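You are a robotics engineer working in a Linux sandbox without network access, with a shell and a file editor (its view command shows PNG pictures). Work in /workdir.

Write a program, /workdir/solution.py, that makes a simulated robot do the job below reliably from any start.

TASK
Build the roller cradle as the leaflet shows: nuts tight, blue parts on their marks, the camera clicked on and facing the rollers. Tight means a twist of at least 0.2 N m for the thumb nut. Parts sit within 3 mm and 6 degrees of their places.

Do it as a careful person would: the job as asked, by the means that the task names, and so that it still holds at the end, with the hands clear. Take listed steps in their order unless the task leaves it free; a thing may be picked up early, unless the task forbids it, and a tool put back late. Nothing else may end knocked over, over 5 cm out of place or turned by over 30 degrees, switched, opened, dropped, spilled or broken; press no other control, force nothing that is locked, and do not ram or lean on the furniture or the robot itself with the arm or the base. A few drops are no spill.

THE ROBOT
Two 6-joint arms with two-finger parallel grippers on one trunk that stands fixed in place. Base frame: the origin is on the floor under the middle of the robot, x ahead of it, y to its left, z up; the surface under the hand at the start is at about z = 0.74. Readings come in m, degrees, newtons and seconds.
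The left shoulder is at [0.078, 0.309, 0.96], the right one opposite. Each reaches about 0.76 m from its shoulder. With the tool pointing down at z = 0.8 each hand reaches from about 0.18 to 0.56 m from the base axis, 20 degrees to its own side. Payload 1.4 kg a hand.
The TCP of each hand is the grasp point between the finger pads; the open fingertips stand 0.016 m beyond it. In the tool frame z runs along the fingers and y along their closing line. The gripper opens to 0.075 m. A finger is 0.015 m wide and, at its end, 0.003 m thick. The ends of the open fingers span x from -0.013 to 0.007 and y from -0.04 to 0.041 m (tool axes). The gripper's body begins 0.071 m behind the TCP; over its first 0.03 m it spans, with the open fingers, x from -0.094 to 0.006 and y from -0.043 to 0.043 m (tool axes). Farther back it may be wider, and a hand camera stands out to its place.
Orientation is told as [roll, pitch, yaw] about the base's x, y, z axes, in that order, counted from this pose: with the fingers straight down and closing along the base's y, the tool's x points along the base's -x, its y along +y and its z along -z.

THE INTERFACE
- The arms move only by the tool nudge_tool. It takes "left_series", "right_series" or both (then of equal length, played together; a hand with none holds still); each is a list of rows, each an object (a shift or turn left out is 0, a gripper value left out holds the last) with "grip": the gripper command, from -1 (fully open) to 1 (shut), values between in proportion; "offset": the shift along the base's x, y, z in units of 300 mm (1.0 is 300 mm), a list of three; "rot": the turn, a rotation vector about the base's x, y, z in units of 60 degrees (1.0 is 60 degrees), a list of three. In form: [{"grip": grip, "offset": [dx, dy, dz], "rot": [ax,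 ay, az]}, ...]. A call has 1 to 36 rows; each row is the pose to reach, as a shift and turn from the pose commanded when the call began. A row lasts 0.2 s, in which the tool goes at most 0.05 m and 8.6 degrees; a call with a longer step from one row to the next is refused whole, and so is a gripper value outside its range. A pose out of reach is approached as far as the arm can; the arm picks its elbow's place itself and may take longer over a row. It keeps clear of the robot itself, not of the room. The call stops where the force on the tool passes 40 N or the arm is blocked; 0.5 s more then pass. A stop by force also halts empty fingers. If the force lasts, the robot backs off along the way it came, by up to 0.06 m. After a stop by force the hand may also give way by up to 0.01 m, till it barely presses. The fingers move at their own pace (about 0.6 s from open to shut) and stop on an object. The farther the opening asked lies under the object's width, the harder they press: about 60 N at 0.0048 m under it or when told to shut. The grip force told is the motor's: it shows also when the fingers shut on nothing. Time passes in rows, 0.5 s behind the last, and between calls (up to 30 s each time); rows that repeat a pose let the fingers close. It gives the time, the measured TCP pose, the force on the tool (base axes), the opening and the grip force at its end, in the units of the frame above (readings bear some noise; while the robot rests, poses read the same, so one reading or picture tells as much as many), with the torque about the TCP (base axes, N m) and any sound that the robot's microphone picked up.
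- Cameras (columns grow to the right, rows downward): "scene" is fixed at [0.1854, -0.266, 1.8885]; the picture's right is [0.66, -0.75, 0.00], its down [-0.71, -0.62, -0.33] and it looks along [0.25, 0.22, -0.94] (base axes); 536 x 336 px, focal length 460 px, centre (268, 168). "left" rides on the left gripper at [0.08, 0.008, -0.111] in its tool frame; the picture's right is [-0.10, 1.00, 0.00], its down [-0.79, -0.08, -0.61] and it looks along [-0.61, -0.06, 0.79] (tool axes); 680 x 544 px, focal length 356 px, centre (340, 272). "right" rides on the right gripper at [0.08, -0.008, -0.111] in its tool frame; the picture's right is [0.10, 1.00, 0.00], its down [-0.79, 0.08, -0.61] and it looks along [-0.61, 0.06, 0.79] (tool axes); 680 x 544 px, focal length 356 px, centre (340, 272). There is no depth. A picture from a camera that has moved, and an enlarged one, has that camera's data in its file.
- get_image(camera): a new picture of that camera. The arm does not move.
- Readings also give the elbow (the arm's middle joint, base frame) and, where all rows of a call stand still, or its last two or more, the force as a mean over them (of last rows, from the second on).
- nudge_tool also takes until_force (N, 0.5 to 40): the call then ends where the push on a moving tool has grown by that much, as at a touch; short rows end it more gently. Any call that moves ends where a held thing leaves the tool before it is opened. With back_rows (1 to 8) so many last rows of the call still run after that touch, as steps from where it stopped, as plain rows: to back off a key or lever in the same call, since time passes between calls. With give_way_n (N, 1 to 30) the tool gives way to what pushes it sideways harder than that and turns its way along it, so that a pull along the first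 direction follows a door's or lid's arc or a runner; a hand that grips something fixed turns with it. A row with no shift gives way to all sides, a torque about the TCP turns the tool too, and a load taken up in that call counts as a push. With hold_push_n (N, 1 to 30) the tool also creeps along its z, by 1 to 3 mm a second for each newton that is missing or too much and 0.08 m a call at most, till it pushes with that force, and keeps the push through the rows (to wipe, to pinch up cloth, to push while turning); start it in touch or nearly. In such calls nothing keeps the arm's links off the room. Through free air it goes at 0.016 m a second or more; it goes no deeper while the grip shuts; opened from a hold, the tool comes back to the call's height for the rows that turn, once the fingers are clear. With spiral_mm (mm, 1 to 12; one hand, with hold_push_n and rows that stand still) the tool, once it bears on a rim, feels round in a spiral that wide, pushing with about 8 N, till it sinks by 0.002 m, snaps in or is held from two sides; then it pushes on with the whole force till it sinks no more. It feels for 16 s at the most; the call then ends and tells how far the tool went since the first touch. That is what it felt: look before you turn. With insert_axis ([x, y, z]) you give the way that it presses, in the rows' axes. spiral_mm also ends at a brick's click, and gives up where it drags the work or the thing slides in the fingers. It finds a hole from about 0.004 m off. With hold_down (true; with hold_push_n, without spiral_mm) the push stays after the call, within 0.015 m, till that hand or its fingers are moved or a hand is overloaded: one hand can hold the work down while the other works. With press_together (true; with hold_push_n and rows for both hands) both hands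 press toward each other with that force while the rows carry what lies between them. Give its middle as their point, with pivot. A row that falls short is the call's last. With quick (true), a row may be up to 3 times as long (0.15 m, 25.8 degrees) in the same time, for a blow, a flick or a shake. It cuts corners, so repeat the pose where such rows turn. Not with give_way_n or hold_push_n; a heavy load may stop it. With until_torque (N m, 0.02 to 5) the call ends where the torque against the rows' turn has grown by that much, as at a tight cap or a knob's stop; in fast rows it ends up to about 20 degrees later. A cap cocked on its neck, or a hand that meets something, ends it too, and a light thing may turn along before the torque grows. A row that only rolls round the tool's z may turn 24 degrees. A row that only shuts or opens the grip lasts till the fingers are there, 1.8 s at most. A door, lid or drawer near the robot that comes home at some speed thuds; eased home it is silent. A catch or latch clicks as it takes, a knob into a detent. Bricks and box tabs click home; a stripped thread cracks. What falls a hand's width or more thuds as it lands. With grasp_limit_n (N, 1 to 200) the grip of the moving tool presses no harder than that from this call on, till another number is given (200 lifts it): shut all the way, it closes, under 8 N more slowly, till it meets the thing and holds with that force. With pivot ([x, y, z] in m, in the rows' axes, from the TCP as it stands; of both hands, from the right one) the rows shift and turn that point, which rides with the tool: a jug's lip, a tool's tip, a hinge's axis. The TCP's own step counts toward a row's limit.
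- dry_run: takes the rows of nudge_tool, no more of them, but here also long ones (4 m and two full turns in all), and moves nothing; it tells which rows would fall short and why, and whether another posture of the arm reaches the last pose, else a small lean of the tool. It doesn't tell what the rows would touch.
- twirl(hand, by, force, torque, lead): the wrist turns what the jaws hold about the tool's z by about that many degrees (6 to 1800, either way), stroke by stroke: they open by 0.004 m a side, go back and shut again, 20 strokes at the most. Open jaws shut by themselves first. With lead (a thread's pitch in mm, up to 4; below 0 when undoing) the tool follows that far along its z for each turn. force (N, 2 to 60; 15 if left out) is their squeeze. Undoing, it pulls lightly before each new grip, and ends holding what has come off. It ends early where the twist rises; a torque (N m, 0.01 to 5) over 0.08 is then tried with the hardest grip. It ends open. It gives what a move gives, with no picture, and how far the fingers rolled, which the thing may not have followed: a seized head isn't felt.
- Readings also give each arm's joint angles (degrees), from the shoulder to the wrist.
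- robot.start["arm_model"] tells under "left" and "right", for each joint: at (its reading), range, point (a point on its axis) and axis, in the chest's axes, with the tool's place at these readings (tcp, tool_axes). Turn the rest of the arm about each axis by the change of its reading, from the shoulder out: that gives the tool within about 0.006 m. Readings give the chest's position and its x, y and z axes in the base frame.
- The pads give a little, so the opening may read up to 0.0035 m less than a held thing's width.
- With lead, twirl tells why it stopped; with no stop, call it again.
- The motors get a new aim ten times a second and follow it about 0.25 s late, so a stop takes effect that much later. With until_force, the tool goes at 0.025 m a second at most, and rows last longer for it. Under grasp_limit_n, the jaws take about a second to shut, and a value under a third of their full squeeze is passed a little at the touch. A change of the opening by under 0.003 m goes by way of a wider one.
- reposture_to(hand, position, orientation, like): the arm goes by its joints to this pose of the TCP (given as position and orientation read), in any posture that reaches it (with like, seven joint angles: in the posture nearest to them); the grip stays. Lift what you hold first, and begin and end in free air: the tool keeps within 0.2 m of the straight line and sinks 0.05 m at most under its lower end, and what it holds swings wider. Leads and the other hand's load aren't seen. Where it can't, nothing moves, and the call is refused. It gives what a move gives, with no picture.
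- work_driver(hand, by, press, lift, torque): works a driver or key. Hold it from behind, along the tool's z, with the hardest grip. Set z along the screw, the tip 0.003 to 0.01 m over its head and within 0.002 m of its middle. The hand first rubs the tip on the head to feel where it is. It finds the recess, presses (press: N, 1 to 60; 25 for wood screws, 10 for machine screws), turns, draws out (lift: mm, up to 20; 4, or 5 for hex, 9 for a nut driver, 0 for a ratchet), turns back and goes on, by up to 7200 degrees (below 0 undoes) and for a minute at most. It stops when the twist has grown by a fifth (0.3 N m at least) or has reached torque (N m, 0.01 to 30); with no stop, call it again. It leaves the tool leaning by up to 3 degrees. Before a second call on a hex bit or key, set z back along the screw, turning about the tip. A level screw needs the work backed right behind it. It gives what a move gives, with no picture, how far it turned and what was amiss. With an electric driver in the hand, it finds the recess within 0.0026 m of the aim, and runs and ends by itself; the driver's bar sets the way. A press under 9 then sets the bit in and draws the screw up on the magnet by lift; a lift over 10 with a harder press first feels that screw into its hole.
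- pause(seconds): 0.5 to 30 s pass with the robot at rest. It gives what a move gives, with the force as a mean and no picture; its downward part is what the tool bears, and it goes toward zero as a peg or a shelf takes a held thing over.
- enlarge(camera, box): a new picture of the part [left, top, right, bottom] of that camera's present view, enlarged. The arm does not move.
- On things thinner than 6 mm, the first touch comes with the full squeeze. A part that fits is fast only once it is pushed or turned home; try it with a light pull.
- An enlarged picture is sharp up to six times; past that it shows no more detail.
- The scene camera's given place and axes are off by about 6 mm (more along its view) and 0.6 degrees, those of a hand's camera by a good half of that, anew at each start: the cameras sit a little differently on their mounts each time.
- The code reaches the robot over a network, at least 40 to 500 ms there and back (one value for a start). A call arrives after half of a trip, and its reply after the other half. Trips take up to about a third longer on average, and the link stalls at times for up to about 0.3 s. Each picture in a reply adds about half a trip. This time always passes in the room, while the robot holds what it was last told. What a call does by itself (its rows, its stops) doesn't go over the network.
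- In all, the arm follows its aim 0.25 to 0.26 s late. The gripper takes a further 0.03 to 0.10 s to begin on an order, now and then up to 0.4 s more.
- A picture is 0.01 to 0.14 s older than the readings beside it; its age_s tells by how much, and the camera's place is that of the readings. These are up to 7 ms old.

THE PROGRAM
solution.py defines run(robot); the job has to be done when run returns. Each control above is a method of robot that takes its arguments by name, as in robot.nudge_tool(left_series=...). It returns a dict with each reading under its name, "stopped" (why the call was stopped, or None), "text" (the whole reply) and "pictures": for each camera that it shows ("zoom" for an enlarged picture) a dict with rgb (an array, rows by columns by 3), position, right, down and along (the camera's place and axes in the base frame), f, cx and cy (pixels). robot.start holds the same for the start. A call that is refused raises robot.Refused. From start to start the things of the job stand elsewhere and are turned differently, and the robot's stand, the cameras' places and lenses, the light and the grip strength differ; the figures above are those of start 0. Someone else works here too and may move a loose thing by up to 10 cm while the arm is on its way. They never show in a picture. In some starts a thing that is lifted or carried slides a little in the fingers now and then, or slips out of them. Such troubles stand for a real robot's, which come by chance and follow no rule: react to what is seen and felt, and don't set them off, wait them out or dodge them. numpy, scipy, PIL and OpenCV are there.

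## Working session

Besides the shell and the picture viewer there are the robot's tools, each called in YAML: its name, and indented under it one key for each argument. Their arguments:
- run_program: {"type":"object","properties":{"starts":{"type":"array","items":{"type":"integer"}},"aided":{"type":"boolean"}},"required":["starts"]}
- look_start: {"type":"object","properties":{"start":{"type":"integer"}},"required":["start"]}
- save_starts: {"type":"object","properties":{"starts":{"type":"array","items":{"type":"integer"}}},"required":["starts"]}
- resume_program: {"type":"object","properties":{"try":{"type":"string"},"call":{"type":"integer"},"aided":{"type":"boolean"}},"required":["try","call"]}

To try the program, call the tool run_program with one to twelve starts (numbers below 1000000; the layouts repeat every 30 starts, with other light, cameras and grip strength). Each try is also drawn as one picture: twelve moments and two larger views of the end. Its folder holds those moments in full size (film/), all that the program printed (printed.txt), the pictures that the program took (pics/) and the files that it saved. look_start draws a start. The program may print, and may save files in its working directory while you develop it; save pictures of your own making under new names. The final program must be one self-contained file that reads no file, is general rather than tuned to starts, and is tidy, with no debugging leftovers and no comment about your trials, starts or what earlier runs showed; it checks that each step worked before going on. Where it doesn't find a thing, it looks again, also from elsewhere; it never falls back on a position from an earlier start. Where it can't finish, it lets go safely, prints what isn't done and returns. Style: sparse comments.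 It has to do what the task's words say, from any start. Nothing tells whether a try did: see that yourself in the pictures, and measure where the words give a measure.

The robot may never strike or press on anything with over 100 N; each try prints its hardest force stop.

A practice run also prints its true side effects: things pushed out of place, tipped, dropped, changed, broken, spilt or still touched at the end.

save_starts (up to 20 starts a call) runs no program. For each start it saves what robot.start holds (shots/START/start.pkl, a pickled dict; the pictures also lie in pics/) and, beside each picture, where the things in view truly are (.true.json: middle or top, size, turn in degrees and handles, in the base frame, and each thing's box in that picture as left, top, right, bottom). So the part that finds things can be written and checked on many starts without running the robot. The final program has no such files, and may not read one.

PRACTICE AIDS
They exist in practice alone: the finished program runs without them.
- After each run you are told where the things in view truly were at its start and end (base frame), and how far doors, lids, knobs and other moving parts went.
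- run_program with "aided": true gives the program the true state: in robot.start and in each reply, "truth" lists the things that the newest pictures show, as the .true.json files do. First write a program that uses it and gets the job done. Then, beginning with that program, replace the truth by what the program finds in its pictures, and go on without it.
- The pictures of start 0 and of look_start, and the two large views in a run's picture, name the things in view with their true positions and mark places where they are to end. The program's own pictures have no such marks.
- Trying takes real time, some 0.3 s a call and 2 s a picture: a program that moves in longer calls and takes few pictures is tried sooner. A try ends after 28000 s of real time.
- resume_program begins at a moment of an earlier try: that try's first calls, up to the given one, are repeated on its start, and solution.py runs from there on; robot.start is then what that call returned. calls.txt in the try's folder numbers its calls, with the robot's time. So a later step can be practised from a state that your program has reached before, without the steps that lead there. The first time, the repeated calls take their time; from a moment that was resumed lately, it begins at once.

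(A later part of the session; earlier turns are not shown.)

run_program:
  starts: [254,255,256,257,258,259,260,261,262,263,273,305]

```text
start 254: the program ran to its end; ended at 2299 s after 1181 calls; force stops 0; side effects: none; picture: runs/046_start254/film.png
truly, at the start (base frame, m): cradle bracket middle [0.601, 0.039, 0.76], turned -51.0 degrees; cradle bracket middle [0.517, 0.149, 0.76], turned 40.0 degrees; cradle bracket middle [0.695, -0.387, 0.76], turned 36.0 degrees; cradle bracket middle [0.513, -0.571, 0.76], turned 142.0 degrees; cradle rail middle [0.378, -0.294, 0.75], turned 121.0 degrees; roller saddle middle [0.398, 0.287, 0.767], turned -90.0 degrees; roller middle [0.444, -0.486, 0.77], turned -90.0 degrees; roller middle [0.494, -0.485, 0.77], turned -90.0 degrees; roller saddle middle [0.303, 0.187, 0.767], turned -6.0 degrees; roller middle [0.544, -0.485, 0.77], turned -90.0 degrees; roller middle [0.594, -0.484, 0.77], turned -90.0 degrees; end stop middle [0.317, -0.105, 0.79], turned 34.0 degrees; camera post middle [0.698, -0.533, 0.788], turned -40.0 degrees; thumb nut middle [0.385, 0.155, 0.766], turned 94.0 degrees; thumb nut middle [0.479, -0.03, 0.778], turned 108.0 degrees; thumb nut middle [0.628, 0.375, 0.766], turned -112.0 degrees
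truly, at the end (base frame, m): cradle bracket middle [0.531, -0.005, 0.772], turned -90.0 degrees; cradle bracket middle [0.469, -0.005, 0.772], turned 90.0 degrees; cradle bracket middle [0.469, -0.195, 0.772], turned 90.0 degrees; cradle bracket middle [0.53, -0.195, 0.772], turned -91.0 degrees; cradle rail middle [0.5, -0.099, 0.762], turned -90.0 degrees; roller saddle middle [0.5, -0.058, 0.78], turned -90.0 degrees; roller middle [0.523, -0.142, 0.802], turned -90.0 degrees; roller middle [0.477, -0.058, 0.802], turned -91.0 degrees; roller saddle middle [0.5, -0.142, 0.78], turned -90.0 degrees; roller middle [0.524, -0.058, 0.802], turned -90.0 degrees; roller middle [0.477, -0.142, 0.802], turned -90.0 degrees; end stop middle [0.5, 0.038, 0.803], turned -90.0 degrees; camera post middle [0.5, -0.239, 0.801], turned 90.0 degrees; thumb nut middle [0.464, -0.208, 0.783], turned 63.0 degrees; thumb nut middle [0.536, -0.208, 0.783], turned 80.0 degrees; thumb nut middle [0.536, 0.008, 0.783], turned -167.0 degrees
The cradle is built.

start 255: the program ran to its end; ended at 1967 s after 1192 calls; force stops 0; side effects: none; picture: runs/046_start255/film.png
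truly, at the start (base frame, m): cradle bracket middle [0.385, 0.341, 0.76], turned -97.0 degrees; cradle bracket middle [0.529, 0.17, 0.76], turned -146.0 degrees; cradle bracket middle [0.618, -0.272, 0.76], turned -155.0 degrees; cradle bracket middle [0.496, -0.324, 0.76], turned -104.0 degrees; cradle rail middle [0.628, -0.019, 0.75], turned -86.0 degrees; roller saddle middle [0.526, 0.432, 0.767], turned -169.0 degrees; roller middle [0.446, -0.441, 0.77], turned -85.0 degrees; roller middle [0.496, -0.437, 0.77], turned -85.0 degrees; roller saddle middle [0.685, 0.302, 0.767], turned -36.0 degrees; roller middle [0.546, -0.432, 0.77], turned -85.0 degrees; roller middle [0.595, -0.428, 0.77], turned -85.0 degrees; end stop middle [0.408, 0.256, 0.79], turned -110.0 degrees; camera post middle [0.317, -0.32, 0.788], turned 36.0 degrees; thumb nut middle [0.454, 0.304, 0.766], turned -93.0 degrees; thumb nut middle [0.423, 0.101, 0.766], turned -33.0 degrees; thumb nut middle [0.622, 0.221, 0.766], turned -138.0 degrees
truly, at the end (base frame, m): cradle bracket middle [0.531, 0.044, 0.772], turned -90.0 degrees; cradle bracket middle [0.47, 0.045, 0.772], turned 90.0 degrees; cradle bracket middle [0.531, -0.145, 0.772], turned -90.0 degrees; cradle bracket middle [0.47, -0.145, 0.772], turned 90.0 degrees; cradle rail middle [0.5, -0.05, 0.762], turned -90.0 degrees; roller saddle middle [0.5, -0.009, 0.78], turned 90.0 degrees; roller middle [0.477, -0.009, 0.802], turned -90.0 degrees; roller middle [0.476, -0.092, 0.802], turned -90.0 degrees; roller saddle middle [0.499, -0.093, 0.78], turned -90.0 degrees; roller middle [0.522, -0.093, 0.802], turned -90.0 degrees; roller middle [0.523, -0.008, 0.802], turned -90.0 degrees; end stop middle [0.5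, 0.088, 0.803], turned -90.0 degrees; camera post middle [0.5, -0.189, 0.801], turned 89.0 degrees; thumb nut middle [0.464, 0.058, 0.783], turned 102.0 degrees; thumb nut middle [0.464, -0.158, 0.783], turned -78.0 degrees; thumb nut middle [0.536, 0.058, 0.783], turned -122.0 degrees
Trying again: the bracket is not where it was.
The cradle is built.

start 256: the program ran to its end; ended at 2239 s after 1221 calls; force stops 0; side effects: none; picture: runs/046_start256/film.png
truly, at the start (base frame, m): cradle bracket middle [0.343, 0.342, 0.76], turned -120.0 degrees; cradle bracket middle [0.61, 0.046, 0.76], turned -168.0 degrees; cradle bracket middle [0.704, -0.505, 0.76], turned 33.0 degrees; cradle bracket middle [0.556, -0.337, 0.76], turned 156.0 degrees; cradle rail middle [0.354, -0.055, 0.75], turned 63.0 degrees; roller saddle middle [0.6, -0.042, 0.767], turned 102.0 degrees; roller middle [0.411, -0.478, 0.77], turned -95.0 degrees; roller middle [0.461, -0.482, 0.77], turned -95.0 degrees; roller saddle middle [0.425, 0.365, 0.767], turned 44.0 degrees; roller middle [0.511, -0.487, 0.77], turned -95.0 degrees; roller middle [0.56, -0.491, 0.77], turned -95.0 degrees; end stop middle [0.4, 0.265, 0.79], turned -135.0 degrees; camera post middle [0.355, -0.29, 0.788], turned 92.0 degrees; thumb nut middle [0.281, 0.239, 0.766], turned 136.0 degrees; thumb nut middle [0.649, 0.365, 0.766], turned 134.0 degrees; thumb nut middle [0.646, 0.26, 0.766], turned -66.0 degrees
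truly, at the end (base frame, m): cradle bracket middle [0.531, -0.005, 0.772], turned -90.0 degrees; cradle bracket middle [0.47, -0.006, 0.772], turned 89.0 degrees; cradle bracket middle [0.469, -0.195, 0.772], turned 91.0 degrees; cradle bracket middle [0.531, -0.195, 0.772], turned -90.0 degrees; cradle rail middle [0.5, -0.101, 0.762], turned 90.0 degrees; roller saddle middle [0.5, -0.142, 0.78], turned 90.0 degrees; roller middle [0.477, -0.141, 0.802], turned -90.0 degrees; roller middle [0.523, -0.141, 0.802], turned -90.0 degrees; roller saddle middle [0.5, -0.059, 0.78], turned 90.0 degrees; roller middle [0.477, -0.058, 0.802], turned -90.0 degrees; roller middle [0.523, -0.058, 0.802], turned -90.0 degrees; end stop middle [0.501, 0.038, 0.803], turned -90.0 degrees; camera post middle [0.5, -0.237, 0.801], turned 90.0 degrees; thumb nut middle [0.536, -0.208, 0.783], turned 84.0 degrees; thumb nut middle [0.464, -0.208, 0.783], turned -180.0 degrees; thumb nut middle [0.536, 0.008, 0.783], turned -112.0 degrees
Trying again: the bracket is not where it was.
Trying again: stopped in row 6 (left hand): the held thing left the tool; the commanded pose is now the measured one.
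The cradle is built.

start 257: the program ran to its end; ended at 2683 s after 1223 calls; force stops 0; side effects: none; picture: runs/046_start257/film.png
truly, at the start (base frame, m): cradle bracket middle [0.258, 0.073, 0.76], turned -170.0 degrees; cradle bracket middle [0.53, 0.449, 0.76], turned 109.0 degrees; cradle bracket middle [0.436, -0.285, 0.76], turned -36.0 degrees; cradle bracket middle [0.338, -0.275, 0.76], turned -125.0 degrees; cradle rail middle [0.334, -0.041, 0.75], turned -83.0 degrees; roller saddle middle [0.392, 0.296, 0.767], turned 43.0 degrees; roller middle [0.494, -0.452, 0.77], turned -80.0 degrees; roller middle [0.543, -0.443, 0.77], turned -80.0 degrees; roller saddle middle [0.262, 0.274, 0.767], turned 61.0 degrees; roller middle [0.593, -0.434, 0.77], turned -80.0 degrees; roller middle [0.642, -0.425, 0.77], turned -80.0 degrees; end stop middle [0.318, 0.172, 0.79], turned -8.0 degrees; camera post middle [0.27, -0.264, 0.788], turned 7.0 degrees; thumb nut middle [0.382, 0.18, 0.766], turned 176.0 degrees; thumb nut middle [0.592, 0.266, 0.766], turned -55.0 degrees; thumb nut middle [0.476, 0.042, 0.778], turned -127.0 degrees
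truly, at the end (base frame, m): cradle bracket middle [0.481, 0.045, 0.772], turned -90.0 degrees; cradle bracket middle [0.419, 0.045, 0.772], turned 90.0 degrees; cradle bracket middle [0.419, -0.145, 0.772], turned 90.0 degrees; cradle bracket middle [0.481, -0.145, 0.772], turned -90.0 degrees; cradle rail middle [0.45, -0.051, 0.762], turned -90.0 degrees; roller saddle middle [0.45, -0.092, 0.78], turned 90.0 degrees; roller middle [0.427, -0.008, 0.802], turned -90.0 degrees; roller middle [0.473, -0.092, 0.802], turned -90.0 degrees; roller saddle middle [0.45, -0.009, 0.78], turned 90.0 degrees; roller middle [0.427, -0.092, 0.802], turned -90.0 degrees; roller middle [0.473, -0.009, 0.802], turned -90.0 degrees; end stop middle [0.45, 0.088, 0.803], turned -90.0 degrees; camera post middle [0.45, -0.189, 0.801], turned -90.0 degrees; thumb nut middle [0.486, 0.058, 0.783], turned 177.0 degrees; thumb nut middle [0.414, -0.158, 0.783], turned -114.0 degrees; thumb nut middle [0.414, 0.058, 0.783], turned -164.0 degrees
Trying again: no grasp reaches the camera.
Trying again: the camera is not gripped.
Trying again: the camera is not gripped.
Trying again: the camera is not gripped.
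Trying again: something stands too near the camera.
Trying again: the camera is not where it was.
Trying again: no grasp reaches the camera.
Trying again: no grasp reaches the camera.
Trying again: the camera is not where it was.
Trying again: no grasp reaches the camera.
The cradle is built.

start 258: the program ran to its end; ended at 2117 s after 1115 calls; force stops 0; side effects: none; picture: runs/046_start258/film.png
truly, at the start (base frame, m): cradle bracket middle [0.63, 0.069, 0.76], turned -15.0 degrees; cradle bracket middle [0.525, 0.36, 0.76], turned -86.0 degrees; cradle bracket middle [0.632, -0.329, 0.76], turned -86.0 degrees; cradle bracket middle [0.754, -0.43, 0.76], turned -139.0 degrees; cradle rail middle [0.276, -0.103, 0.75], turned -95.0 degrees; roller saddle middle [0.401, -0.136, 0.767], turned 7.0 degrees; roller middle [0.394, -0.448, 0.77], turned -76.0 degrees; roller middle [0.443, -0.436, 0.77], turned -76.0 degrees; roller saddle middle [0.373, 0.215, 0.767], turned -74.0 degrees; roller middle [0.491, -0.423, 0.77], turned -76.0 degrees; roller middle [0.539, -0.411, 0.77], turned -76.0 degrees; end stop middle [0.354, 0.056, 0.79], turned 144.0 degrees; camera post middle [0.397, -0.324, 0.788], turned 88.0 degrees; thumb nut middle [0.58, 0.31, 0.766], turned 76.0 degrees; thumb nut middle [0.395, 0.065, 0.766], turned 107.0 degrees; thumb nut middle [0.348, -0.016, 0.766], turned 103.0 degrees
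truly, at the end (base frame, m): cradle bracket middle [0.531, -0.055, 0.772], turned -90.0 degrees; cradle bracket middle [0.47, -0.056, 0.772], turned 90.0 degrees; cradle bracket middle [0.531, -0.245, 0.772], turned -90.0 degrees; cradle bracket middle [0.469, -0.245, 0.772], turned 90.0 degrees; cradle rail middle [0.5, -0.151, 0.762], turned 90.0 degrees; roller saddle middle [0.5, -0.108, 0.78], turned -90.0 degrees; roller middle [0.477, -0.192, 0.802], turned -89.0 degrees; roller middle [0.523, -0.191, 0.802], turned -89.0 degrees; roller saddle middle [0.5, -0.192, 0.78], turned -89.0 degrees; roller middle [0.477, -0.108, 0.802], turned -90.0 degrees; roller middle [0.523, -0.108, 0.802], turned -91.0 degrees; end stop middle [0.5, -0.012, 0.803], turned -90.0 degrees; camera post middle [0.5, -0.289, 0.801], turned 90.0 degrees; thumb nut middle [0.464, -0.042, 0.783], turned 55.0 degrees; thumb nut middle [0.464, -0.258, 0.783], turned -34.0 degrees; thumb nut middle [0.536, -0.258, 0.783], turned -46.0 degrees
Trying again: something stands too near the bracket.
The cradle is built.

start 259: the program ran to its end; ended at 1933 s after 1107 calls; force stops 0; side effects: none; picture: runs/046_start259/film.png
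truly, at the start (base frame, m): cradle bracket middle [0.413, 0.339, 0.76], turned -108.0 degrees; cradle bracket middle [0.288, 0.241, 0.76], turned 122.0 degrees; cradle bracket middle [0.354, -0.462, 0.76], turned 91.0 degrees; cradle bracket middle [0.519, -0.231, 0.76], turned 119.0 degrees; cradle rail middle [0.302, -0.038, 0.75], turned -116.0 degrees; roller saddle middle [0.612, 0.259, 0.767], turned -52.0 degrees; roller middle [0.455, -0.428, 0.77], turned -75.0 degrees; roller middle [0.503, -0.415, 0.77], turned -75.0 degrees; roller saddle middle [0.292, 0.464, 0.767], turned 26.0 degrees; roller middle [0.552, -0.402, 0.77], turned -75.0 degrees; roller middle [0.6, -0.389, 0.77], turned -75.0 degrees; end stop middle [0.469, 0.232, 0.79], turned -91.0 degrees; camera post middle [0.405, -0.22, 0.788], turned 155.0 degrees; thumb nut middle [0.214, 0.254, 0.766], turned 14.0 degrees; thumb nut middle [0.336, 0.367, 0.766], turned 56.0 degrees; thumb nut middle [0.425, 0.091, 0.778], turned 76.0 degrees
truly, at the end (base frame, m): cradle bracket middle [0.481, 0.095, 0.772], turned -90.0 degrees; cradle bracket middle [0.419, 0.095, 0.772], turned 90.0 degrees; cradle bracket middle [0.481, -0.095, 0.772], turned -90.0 degrees; cradle bracket middle [0.419, -0.095, 0.772], turned 90.0 degrees; cradle rail middle [0.45, 0.0, 0.762], turned -90.0 degrees; roller saddle middle [0.449, -0.043, 0.78], turned -90.0 degrees; roller middle [0.473, -0.043, 0.802], turned -90.0 degrees; roller middle [0.427, 0.042, 0.802], turned -91.0 degrees; roller saddle middle [0.45, 0.041, 0.78], turned 90.0 degrees; roller middle [0.426, -0.043, 0.802], turned -90.0 degrees; roller middle [0.473, 0.042, 0.802], turned -90.0 degrees; end stop middle [0.45, 0.138, 0.803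], turned -90.0 degrees; camera post middle [0.449, -0.138, 0.801], turned 91.0 degrees; thumb nut middle [0.414, -0.108, 0.783], turned -66.0 degrees; thumb nut middle [0.414, 0.108, 0.783], turned 59.0 degrees; thumb nut middle [0.486, 0.108, 0.783], turned 48.0 degrees
Trying again: out of reach.
The cradle is built.

start 260: the program ran to its end; ended at 3087 s after 1657 calls; force stops 0; side effects: none; picture: runs/046_start260/film.png
truly, at the start (base frame, m): cradle bracket middle [0.592, 0.219, 0.76], turned -9.0 degrees; cradle bracket middle [0.384, 0.023, 0.76], turned 109.0 degrees; cradle bracket middle [0.454, -0.279, 0.76], turned -179.0 degrees; cradle bracket middle [0.684, 0.042, 0.76], turned 41.0 degrees; cradle rail middle [0.45, -0.027, 0.75], turned 94.0 degrees; roller saddle middle [0.773, 0.201, 0.767], turned 11.0 degrees; roller middle [0.495, -0.381, 0.77], turned -88.0 degrees; roller middle [0.545, -0.379, 0.77], turned -88.0 degrees; roller saddle middle [0.488, 0.373, 0.767], turned -179.0 degrees; roller middle [0.595, -0.377, 0.77], turned -88.0 degrees; roller middle [0.645, -0.375, 0.77], turned -88.0 degrees; end stop middle [0.363, 0.278, 0.79], turned 167.0 degrees; camera post middle [0.543, -0.462, 0.788], turned 51.0 degrees; thumb nut middle [0.484, 0.195, 0.766], turned 174.0 degrees; thumb nut middle [0.478, 0.272, 0.766], turned -98.0 degrees; thumb nut middle [0.408, 0.391, 0.766], turned -136.0 degrees
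truly, at the end (base frame, m): cradle bracket middle [0.581, 0.095, 0.772], turned -90.0 degrees; cradle bracket middle [0.519, 0.095, 0.772], turned 91.0 degrees; cradle bracket middle [0.581, -0.095, 0.772], turned -90.0 degrees; cradle bracket middle [0.52, -0.095, 0.772], turned 90.0 degrees; cradle rail middle [0.55, 0.001, 0.762], turned 90.0 degrees; roller saddle middle [0.55, -0.042, 0.78], turned -89.0 degrees; roller middle [0.527, -0.043, 0.802], turned -89.0 degrees; roller middle [0.573, 0.043, 0.802], turned -90.0 degrees; roller saddle middle [0.55, 0.043, 0.78], turned 90.0 degrees; roller middle [0.526, 0.043, 0.802], turned -90.0 degrees; roller middle [0.573, -0.041, 0.802], turned -89.0 degrees; end stop middle [0.55, 0.138, 0.803], turned -90.0 degrees; camera post middle [0.55, -0.138, 0.801], turned 90.0 degrees; thumb nut middle [0.514, -0.108, 0.783], turned 169.0 degrees; thumb nut middle [0.514, 0.108, 0.783], turned -108.0 degrees; thumb nut middle [0.586, 0.108, 0.783], turned -164.0 degrees
Trying again: the rail does not go in.
Trying again: stopped in row 10 (left hand): the held thing left the tool; the commanded pose is now the measured one.
The cradle is built.

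start 261: the program ran to its end; ended at 2236 s after 1294 calls; force stops 0; side effects: none; picture: runs/046_start261/film.png
truly, at the start (base frame, m): cradle bracket middle [0.403, 0.425, 0.76], turned 126.0 degrees; cradle bracket middle [0.631, 0.323, 0.76], turned 156.0 degrees; cradle bracket middle [0.631, 0.026, 0.76], turned -34.0 degrees; cradle bracket middle [0.757, -0.295, 0.76], turned -16.0 degrees; cradle rail middle [0.325, 0.119, 0.75], turned -95.0 degrees; roller saddle middle [0.409, 0.539, 0.767], turned -64.0 degrees; roller middle [0.451, -0.353, 0.77], turned -79.0 degrees; roller middle [0.5, -0.343, 0.77], turned -79.0 degrees; roller saddle middle [0.702, 0.46, 0.767], turned 66.0 degrees; roller middle [0.549, -0.334, 0.77], turned -79.0 degrees; roller middle [0.598, -0.324, 0.77], turned -79.0 degrees; end stop middle [0.559, 0.288, 0.79], turned 31.0 degrees; camera post middle [0.45, -0.171, 0.788], turned 82.0 degrees; thumb nut middle [0.549, 0.161, 0.778], turned 176.0 degrees; thumb nut middle [0.638, 0.248, 0.766], turned 48.0 degrees; thumb nut middle [0.313, 0.381, 0.766], turned 124.0 degrees
truly, at the end (base frame, m): cradle bracket middle [0.531, 0.145, 0.772], turned -90.0 degrees; cradle bracket middle [0.469, 0.145, 0.772], turned 89.0 degrees; cradle bracket middle [0.531, -0.045, 0.772], turned -90.0 degrees; cradle bracket middle [0.469, -0.045, 0.772], turned 90.0 degrees; cradle rail middle [0.5, 0.051, 0.762], turned -90.0 degrees; roller saddle middle [0.5, 0.093, 0.78], turned -90.0 degrees; roller middle [0.523, 0.092, 0.802], turned -91.0 degrees; roller middle [0.523, 0.009, 0.802], turned -90.0 degrees; roller saddle middle [0.5, 0.008, 0.78], turned 90.0 degrees; roller middle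 [0.477, 0.008, 0.802], turned -91.0 degrees; roller middle [0.477, 0.094, 0.802], turned -91.0 degrees; end stop middle [0.5, 0.187, 0.803], turned -90.0 degrees; camera post middle [0.499, -0.089, 0.801], turned 90.0 degrees; thumb nut middle [0.464, -0.058, 0.783], turned 117.0 degrees; thumb nut middle [0.536, -0.058, 0.783], turned 55.0 degrees; thumb nut middle [0.464, 0.158, 0.783], turned -4.0 degrees
Trying again: the thumb nut is not where it was.
The cradle is built.

start 262: the program ran to its end; ended at 2078 s after 1040 calls; force stops 0; side effects: none; picture: runs/046_start262/film.png
truly, at the start (base frame, m): cradle bracket middle [0.286, 0.014, 0.76], turned 92.0 degrees; cradle bracket middle [0.327, 0.313, 0.76], turned 42.0 degrees; cradle bracket middle [0.548, -0.275, 0.76], turned 159.0 degrees; cradle bracket middle [0.258, -0.345, 0.76], turned -151.0 degrees; cradle rail middle [0.342, -0.071, 0.75], turned -92.0 degrees; roller saddle middle [0.568, 0.089, 0.767], turned 21.0 degrees; roller middle [0.423, -0.358, 0.77], turned -97.0 degrees; roller middle [0.473, -0.364, 0.77], turned -97.0 degrees; roller saddle middle [0.231, 0.248, 0.767], turned 41.0 degrees; roller middle [0.523, -0.371, 0.77], turned -97.0 degrees; roller middle [0.572, -0.377, 0.77], turned -97.0 degrees; end stop middle [0.452, 0.254, 0.79], turned -103.0 degrees; camera post middle [0.564, -0.172, 0.788], turned -166.0 degrees; thumb nut middle [0.28, 0.38, 0.766], turned -104.0 degrees; thumb nut middle [0.502, 0.48, 0.766], turned -96.0 degrees; thumb nut middle [0.465, 0.147, 0.778], turned -67.0 degrees
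truly, at the end (base frame, m): cradle bracket middle [0.419, 0.095, 0.772], turned 90.0 degrees; cradle bracket middle [0.481, 0.095, 0.772], turned -90.0 degrees; cradle bracket middle [0.419, -0.095, 0.772], turned 90.0 degrees; cradle bracket middle [0.481, -0.095, 0.772], turned -90.0 degrees; cradle rail middle [0.449, 0.001, 0.762], turned -90.0 degrees; roller saddle middle [0.449, -0.042, 0.78], turned 89.0 degrees; roller middle [0.426, -0.042, 0.802], turned -91.0 degrees; roller middle [0.427, 0.043, 0.802], turned -91.0 degrees; roller saddle middle [0.45, 0.042, 0.78], turned 90.0 degrees; roller middle [0.472, -0.042, 0.802], turned -91.0 degrees; roller middle [0.472, 0.042, 0.802], turned -91.0 degrees; end stop middle [0.45, 0.138, 0.803], turned -90.0 degrees; camera post middle [0.449, -0.139, 0.801], turned -91.0 degrees; thumb nut middle [0.414, 0.108, 0.783], turned -133.0 degrees; thumb nut middle [0.486, 0.108, 0.783], turned -163.0 degrees; thumb nut middle [0.414, -0.108, 0.783], turned -78.0 degrees
The cradle is built.

start 263: the program ran to its end; ended at 1713 s after 1071 calls; force stops 1, the hardest at 40 N; side effects: none; picture: runs/046_start263/film.png
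truly, at the start (base frame, m): cradle bracket middle [0.495, 0.066, 0.76], turned 168.0 degrees; cradle bracket middle [0.288, 0.443, 0.76], turned 59.0 degrees; cradle bracket middle [0.465, -0.385, 0.76], turned 57.0 degrees; cradle bracket middle [0.576, -0.4, 0.76], turned -177.0 degrees; cradle rail middle [0.282, -0.141, 0.75], turned -84.0 degrees; roller saddle middle [0.539, 0.231, 0.767], turned 22.0 degrees; roller middle [0.358, -0.508, 0.77], turned -96.0 degrees; roller middle [0.408, -0.514, 0.77], turned -96.0 degrees; roller saddle middle [0.453, 0.163, 0.767], turned 70.0 degrees; roller middle [0.458, -0.519, 0.77], turned -96.0 degrees; roller middle [0.507, -0.524, 0.77], turned -96.0 degrees; end stop middle [0.308, 0.116, 0.79], turned -23.0 degrees; camera post middle [0.283, -0.334, 0.788], turned 166.0 degrees; thumb nut middle [0.429, 0.315, 0.778], turned -27.0 degrees; thumb nut middle [0.287, 0.188, 0.766], turned -53.0 degrees; thumb nut middle [0.376, 0.123, 0.766], turned 8.0 degrees
truly, at the end (base frame, m): cradle bracket middle [0.369, -0.005, 0.772], turned 90.0 degrees; cradle bracket middle [0.431, -0.005, 0.772], turned -90.0 degrees; cradle bracket middle [0.369, -0.195, 0.772], turned 89.0 degrees; cradle bracket middle [0.431, -0.195, 0.772], turned -90.0 degrees; cradle rail middle [0.4, -0.101, 0.762], turned -90.0 degrees; roller saddle middle [0.4, -0.141, 0.78], turned 90.0 degrees; roller middle [0.423, -0.058, 0.802], turned -90.0 degrees; roller middle [0.377, -0.142, 0.802], turned -90.0 degrees; roller saddle middle [0.4, -0.058, 0.78], turned 90.0 degrees; roller middle [0.377, -0.059, 0.802], turned -89.0 degrees; roller middle [0.423, -0.141, 0.802], turned -90.0 degrees; end stop middle [0.4, 0.038,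 0.803], turned -90.0 degrees; camera post middle [0.4, -0.239, 0.801], turned 90.0 degrees; thumb nut middle [0.436, 0.008, 0.783], turned -116.0 degrees; thumb nut middle [0.364, 0.008, 0.783], turned -108.0 degrees; thumb nut middle [0.436, -0.208, 0.783], turned -61.0 degrees
Trying again: the bracket is not where it was.
Trying again: stopped in row 8 (right hand): the force on the tool passed its limit at 40 N (the readings are from after the stop); the commanded pose is now the measured one.
The cradle is built.

start 273: the program ran to its end; ended at 1740 s after 1040 calls; force stops 0; side effects: none; picture: runs/046_start273/film.png
truly, at the start (base frame, m): cradle bracket middle [0.626, 0.342, 0.76], turned -94.0 degrees; cradle bracket middle [0.51, 0.139, 0.76], turned 32.0 degrees; cradle bracket middle [0.359, -0.411, 0.76], turned 163.0 degrees; cradle bracket middle [0.561, -0.388, 0.76], turned 115.0 degrees; cradle rail middle [0.307, 0.156, 0.75], turned 88.0 degrees; roller saddle middle [0.255, 0.073, 0.767], turned 166.0 degrees; roller middle [0.512, -0.49, 0.77], turned -86.0 degrees; roller middle [0.562, -0.487, 0.77], turned -86.0 degrees; roller saddle middle [0.54, 0.06, 0.767], turned -60.0 degrees; roller middle [0.612, -0.483, 0.77], turned -86.0 degrees; roller middle [0.662, -0.48, 0.77], turned -86.0 degrees; end stop middle [0.309, -0.126, 0.79], turned 29.0 degrees; camera post middle [0.37, -0.281, 0.788], turned -105.0 degrees; thumb nut middle [0.45, 0.357, 0.766], turned -140.0 degrees; thumb nut middle [0.591, 0.199, 0.766], turned 174.0 degrees; thumb nut middle [0.516, 0.286, 0.778], turned -61.0 degrees
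truly, at the end (base frame, m): cradle bracket middle [0.481, -0.005, 0.772], turned -90.0 degrees; cradle bracket middle [0.419, -0.005, 0.772], turned 90.0 degrees; cradle bracket middle [0.419, -0.195, 0.772], turned 89.0 degrees; cradle bracket middle [0.481, -0.195, 0.772], turned -90.0 degrees; cradle rail middle [0.45, -0.1, 0.762], turned 90.0 degrees; roller saddle middle [0.449, -0.142, 0.78], turned 90.0 degrees; roller middle [0.427, -0.142, 0.802], turned -90.0 degrees; roller middle [0.428, -0.059, 0.802], turned -91.0 degrees; roller saddle middle [0.45, -0.059, 0.78], turned -91.0 degrees; roller middle [0.473, -0.059, 0.802], turned -91.0 degrees; roller middle [0.472, -0.142, 0.802], turned -90.0 degrees; end stop middle [0.45, 0.038, 0.803], turned -90.0 degrees; camera post middle [0.449, -0.238, 0.801], turned -90.0 degrees; thumb nut middle [0.486, 0.008, 0.783], turned -146.0 degrees; thumb nut middle [0.414, -0.208, 0.783], turned 62.0 degrees; thumb nut middle [0.414, 0.008, 0.783], turned -139.0 degrees
The cradle is built.

start 305: the program ran to its end; ended at 1902 s after 1022 calls; force stops 0; side effects: none; picture: runs/046_start305/film.png
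truly, at the start (base frame, m): cradle bracket middle [0.573, 0.244, 0.76], turned -80.0 degrees; cradle bracket middle [0.522, 0.515, 0.76], turned -29.0 degrees; cradle bracket middle [0.47, -0.218, 0.76], turned -26.0 degrees; cradle bracket middle [0.29, -0.253, 0.76], turned 159.0 degrees; cradle rail middle [0.237, 0.073, 0.75], turned 61.0 degrees; roller saddle middle [0.414, 0.487, 0.767], turned -103.0 degrees; roller middle [0.44, -0.334, 0.77], turned -76.0 degrees; roller middle [0.489, -0.322, 0.77], turned -76.0 degrees; roller saddle middle [0.377, 0.206, 0.767], turned -177.0 degrees; roller middle [0.537, -0.31, 0.77], turned -76.0 degrees; roller middle [0.586, -0.298, 0.77], turned -76.0 degrees; end stop middle [0.226, 0.248, 0.79], turned -173.0 degrees; camera post middle [0.347, -0.418, 0.788], turned 179.0 degrees; thumb nut middle [0.455, 0.276, 0.766], turned 41.0 degrees; thumb nut middle [0.418, 0.356, 0.778], turned -170.0 degrees; thumb nut middle [0.57, 0.404, 0.766], turned -51.0 degrees
truly, at the end (base frame, m): cradle bracket middle [0.369, 0.095, 0.772], turned 90.0 degrees; cradle bracket middle [0.431, 0.095, 0.772], turned -90.0 degrees; cradle bracket middle [0.37, -0.095, 0.772], turned 90.0 degrees; cradle bracket middle [0.431, -0.095, 0.772], turned -90.0 degrees; cradle rail middle [0.4, 0.0, 0.762], turned -90.0 degrees; roller saddle middle [0.4, -0.043, 0.78], turned -90.0 degrees; roller middle [0.423, -0.043, 0.802], turned -89.0 degrees; roller middle [0.377, 0.041, 0.802], turned -90.0 degrees; roller saddle middle [0.4, 0.042, 0.78], turned -90.0 degrees; roller middle [0.423, 0.042, 0.802], turned -90.0 degrees; roller middle [0.377, -0.043, 0.802], turned -89.0 degrees; end stop middle [0.401, 0.139, 0.803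], turned -90.0 degrees; camera post middle [0.4, -0.138, 0.801], turned -90.0 degrees; thumb nut middle [0.364, 0.108, 0.783], turned -45.0 degrees; thumb nut middle [0.436, 0.108, 0.783], turned 63.0 degrees; thumb nut middle [0.364, -0.108, 0.783], turned -107.0 degrees
Trying again: the bracket is not where it was.
Trying again: the bracket is not in its place.
Trying again: no grasp reaches the thumb nut.
The cradle is built.
```

View /workdir/runs/046_start257/film.png

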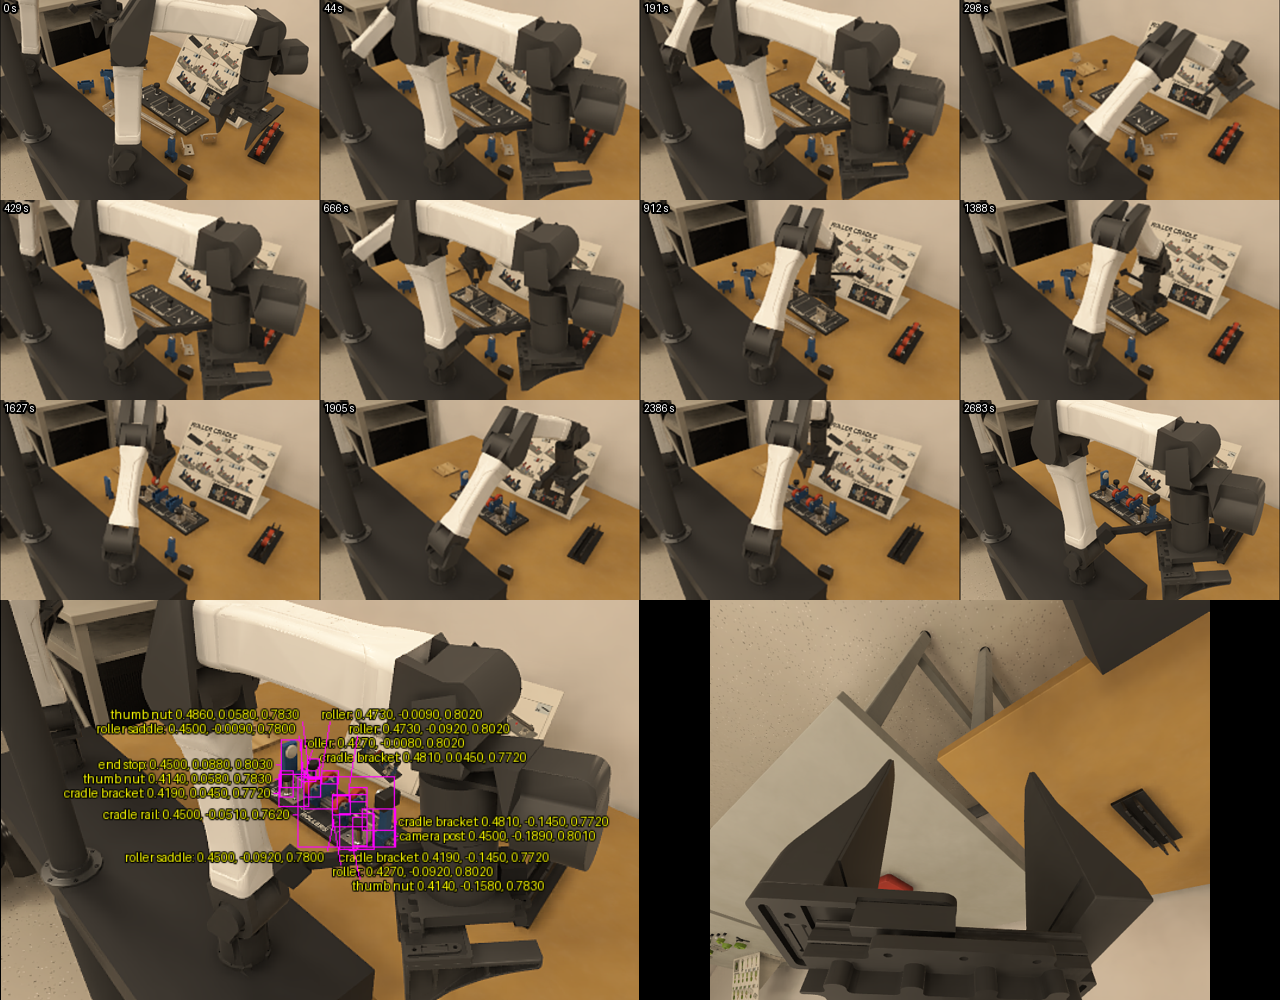

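```bash
cd /workdir; cp solution.py /tmp/solution_046.py; ls runs/046_start257 runs/046_start257/film; python3 -c "
from PIL import Image
import glob
for f in sorted(glob.glob('runs/046_start257/film/*'))+['runs/046_start257/film.png']:
    try: print(f, Image.open(f).size)
    except Exception as e: print(f)
"; ls runs/046_start257/pics | tail -12
```

```text
runs/046_start257:
calls.txt
film
film.png
pics
printed.txt
solution.py

runs/046_start257/film:
00_0s.png
01_44s.png
02_191s.png
03_298s.png
04_429s.png
05_666s.png
06_912s.png
07_1388s.png
08_1627s.png
09_1905s.png
10_2386s.png
11_2683s.png
runs/046_start257/film/00_0s.png (640, 400)
runs/046_start257/film/01_44s.png (640, 400)
runs/046_start257/film/02_191s.png (640, 400)
runs/046_start257/film/03_298s.png (640, 400)
runs/046_start257/film/04_429s.png (640, 400)
runs/046_start257/film/05_666s.png (640, 400)
runs/046_start257/film/06_912s.png (640, 400)
runs/046_start257/film/07_1388s.png (640, 400)
runs/046_start257/film/08_1627s.png (640, 400)
runs/046_start257/film/09_1905s.png (640, 400)
runs/046_start257/film/10_2386s.png (640, 400)
runs/046_start257/film/11_2683s.png (640, 400)
runs/046_start257/film.png (1280, 1000)
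970_right.json
970_right.png
972_zoom.json
972_zoom.png
979_zoom.json
979_zoom.png
991_zoom.json
991_zoom.png
995_left.json
995_left.png
999_zoom.json
999_zoom.png
```

```bash
cd /workdir; for s in 254 255 256 257 258 259 260 261 262 263 273 305; do echo -n "$s: "; ls runs/046_start$s/pics | grep png | sort -n | tail -8 | tr '\n' ' '; echo; done; tail -30 runs/046_start257/calls.txt | cut -c1-200; grep -c . runs/046_start257/calls.txt; grep -il click runs/046_start*/calls.txt | wc -l
```

```text
254: 1221_zoom.png 1231_zoom.png 1236_zoom.png 1240_zoom.png 1242_right.png 1244_right.png 1246_right.png 1248_right.png 
255: 1233_zoom.png 1240_zoom.png 1243_zoom.png 1247_zoom.png 1249_right.png 1251_right.png 1253_right.png 1257_left.png 
256: 1269_zoom.png 1273_zoom.png 1275_zoom.png 1279_zoom.png 1281_right.png 1283_right.png 1285_right.png 1287_right.png 
257: 1258_right.png 1262_zoom.png 1266_zoom.png 1270_zoom.png 1272_right.png 1274_right.png 1276_right.png 1280_left.png 
258: 1149_zoom.png 1152_zoom.png 1162_zoom.png 1166_zoom.png 1168_right.png 1170_right.png 1172_right.png 1174_right.png 
259: 1141_zoom.png 1151_zoom.png 1155_zoom.png 1159_zoom.png 1161_right.png 1163_right.png 1168_left.png 1170_left.png 
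260: 1710_zoom.png 1713_zoom.png 1717_zoom.png 1721_zoom.png 1723_right.png 1725_right.png 1727_right.png 1731_left.png 
261: 1339_zoom.png 1343_zoom.png 1346_zoom.png 1350_zoom.png 1352_right.png 1354_right.png 1359_left.png 1361_left.png 
262: 1078_zoom.png 1084_zoom.png 1086_zoom.png 1090_zoom.png 1092_right.png 1094_right.png 1098_left.png 1100_left.png 
263: 1104_zoom.png 1115_zoom.png 1119_zoom.png 1123_zoom.png 1125_right.png 1127_right.png 1129_right.png 1132_right.png 
273: 1081_zoom.png 1083_zoom.png 1088_zoom.png 1092_zoom.png 1094_right.png 1096_right.png 1098_right.png 1102_left.png 
305: 1048_zoom.png 1055_zoom.png 1058_zoom.png 1062_zoom.png 1064_right.png 1066_right.png 1068_right.png 1072_left.png 
1194 2638.0 s enlarge
1195 2639.0 s nudge_tool
1196 2640.0 s nudge_tool
1197 2642.2 s nudge_tool
1198 2642.3 s enlarge
1199 2644.3 s nudge_tool
1200 2644.4 s get_image
1201 2645.8 s nudge_tool
1202 2646.8 s nudge_tool
1203 2648.5 s nudge_tool
1204 2648.7 s enlarge
1205 2649.9 s nudge_tool
1206 2650.9 s nudge_tool
1207 2652.4 s nudge_tool
1208 2652.5 s enlarge
1209 2653.5 s nudge_tool
1210 2654.5 s nudge_tool
1211 2656.7 s nudge_tool
1212 2656.8 s enlarge
1213 2660.5 s nudge_tool
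1214 2660.6 s get_image
1215 2662.9 s nudge_tool
1216 2663.0 s get_image
1217 2665.2 s nudge_tool
1218 2665.3 s get_image
1219 2671.2 s nudge_tool
1220 2672.0 s reposture_to
1221 2677.3 s nudge_tool
1222 2677.4 s get_image
1223 2682.9 s nudge_tool
1223
0
```

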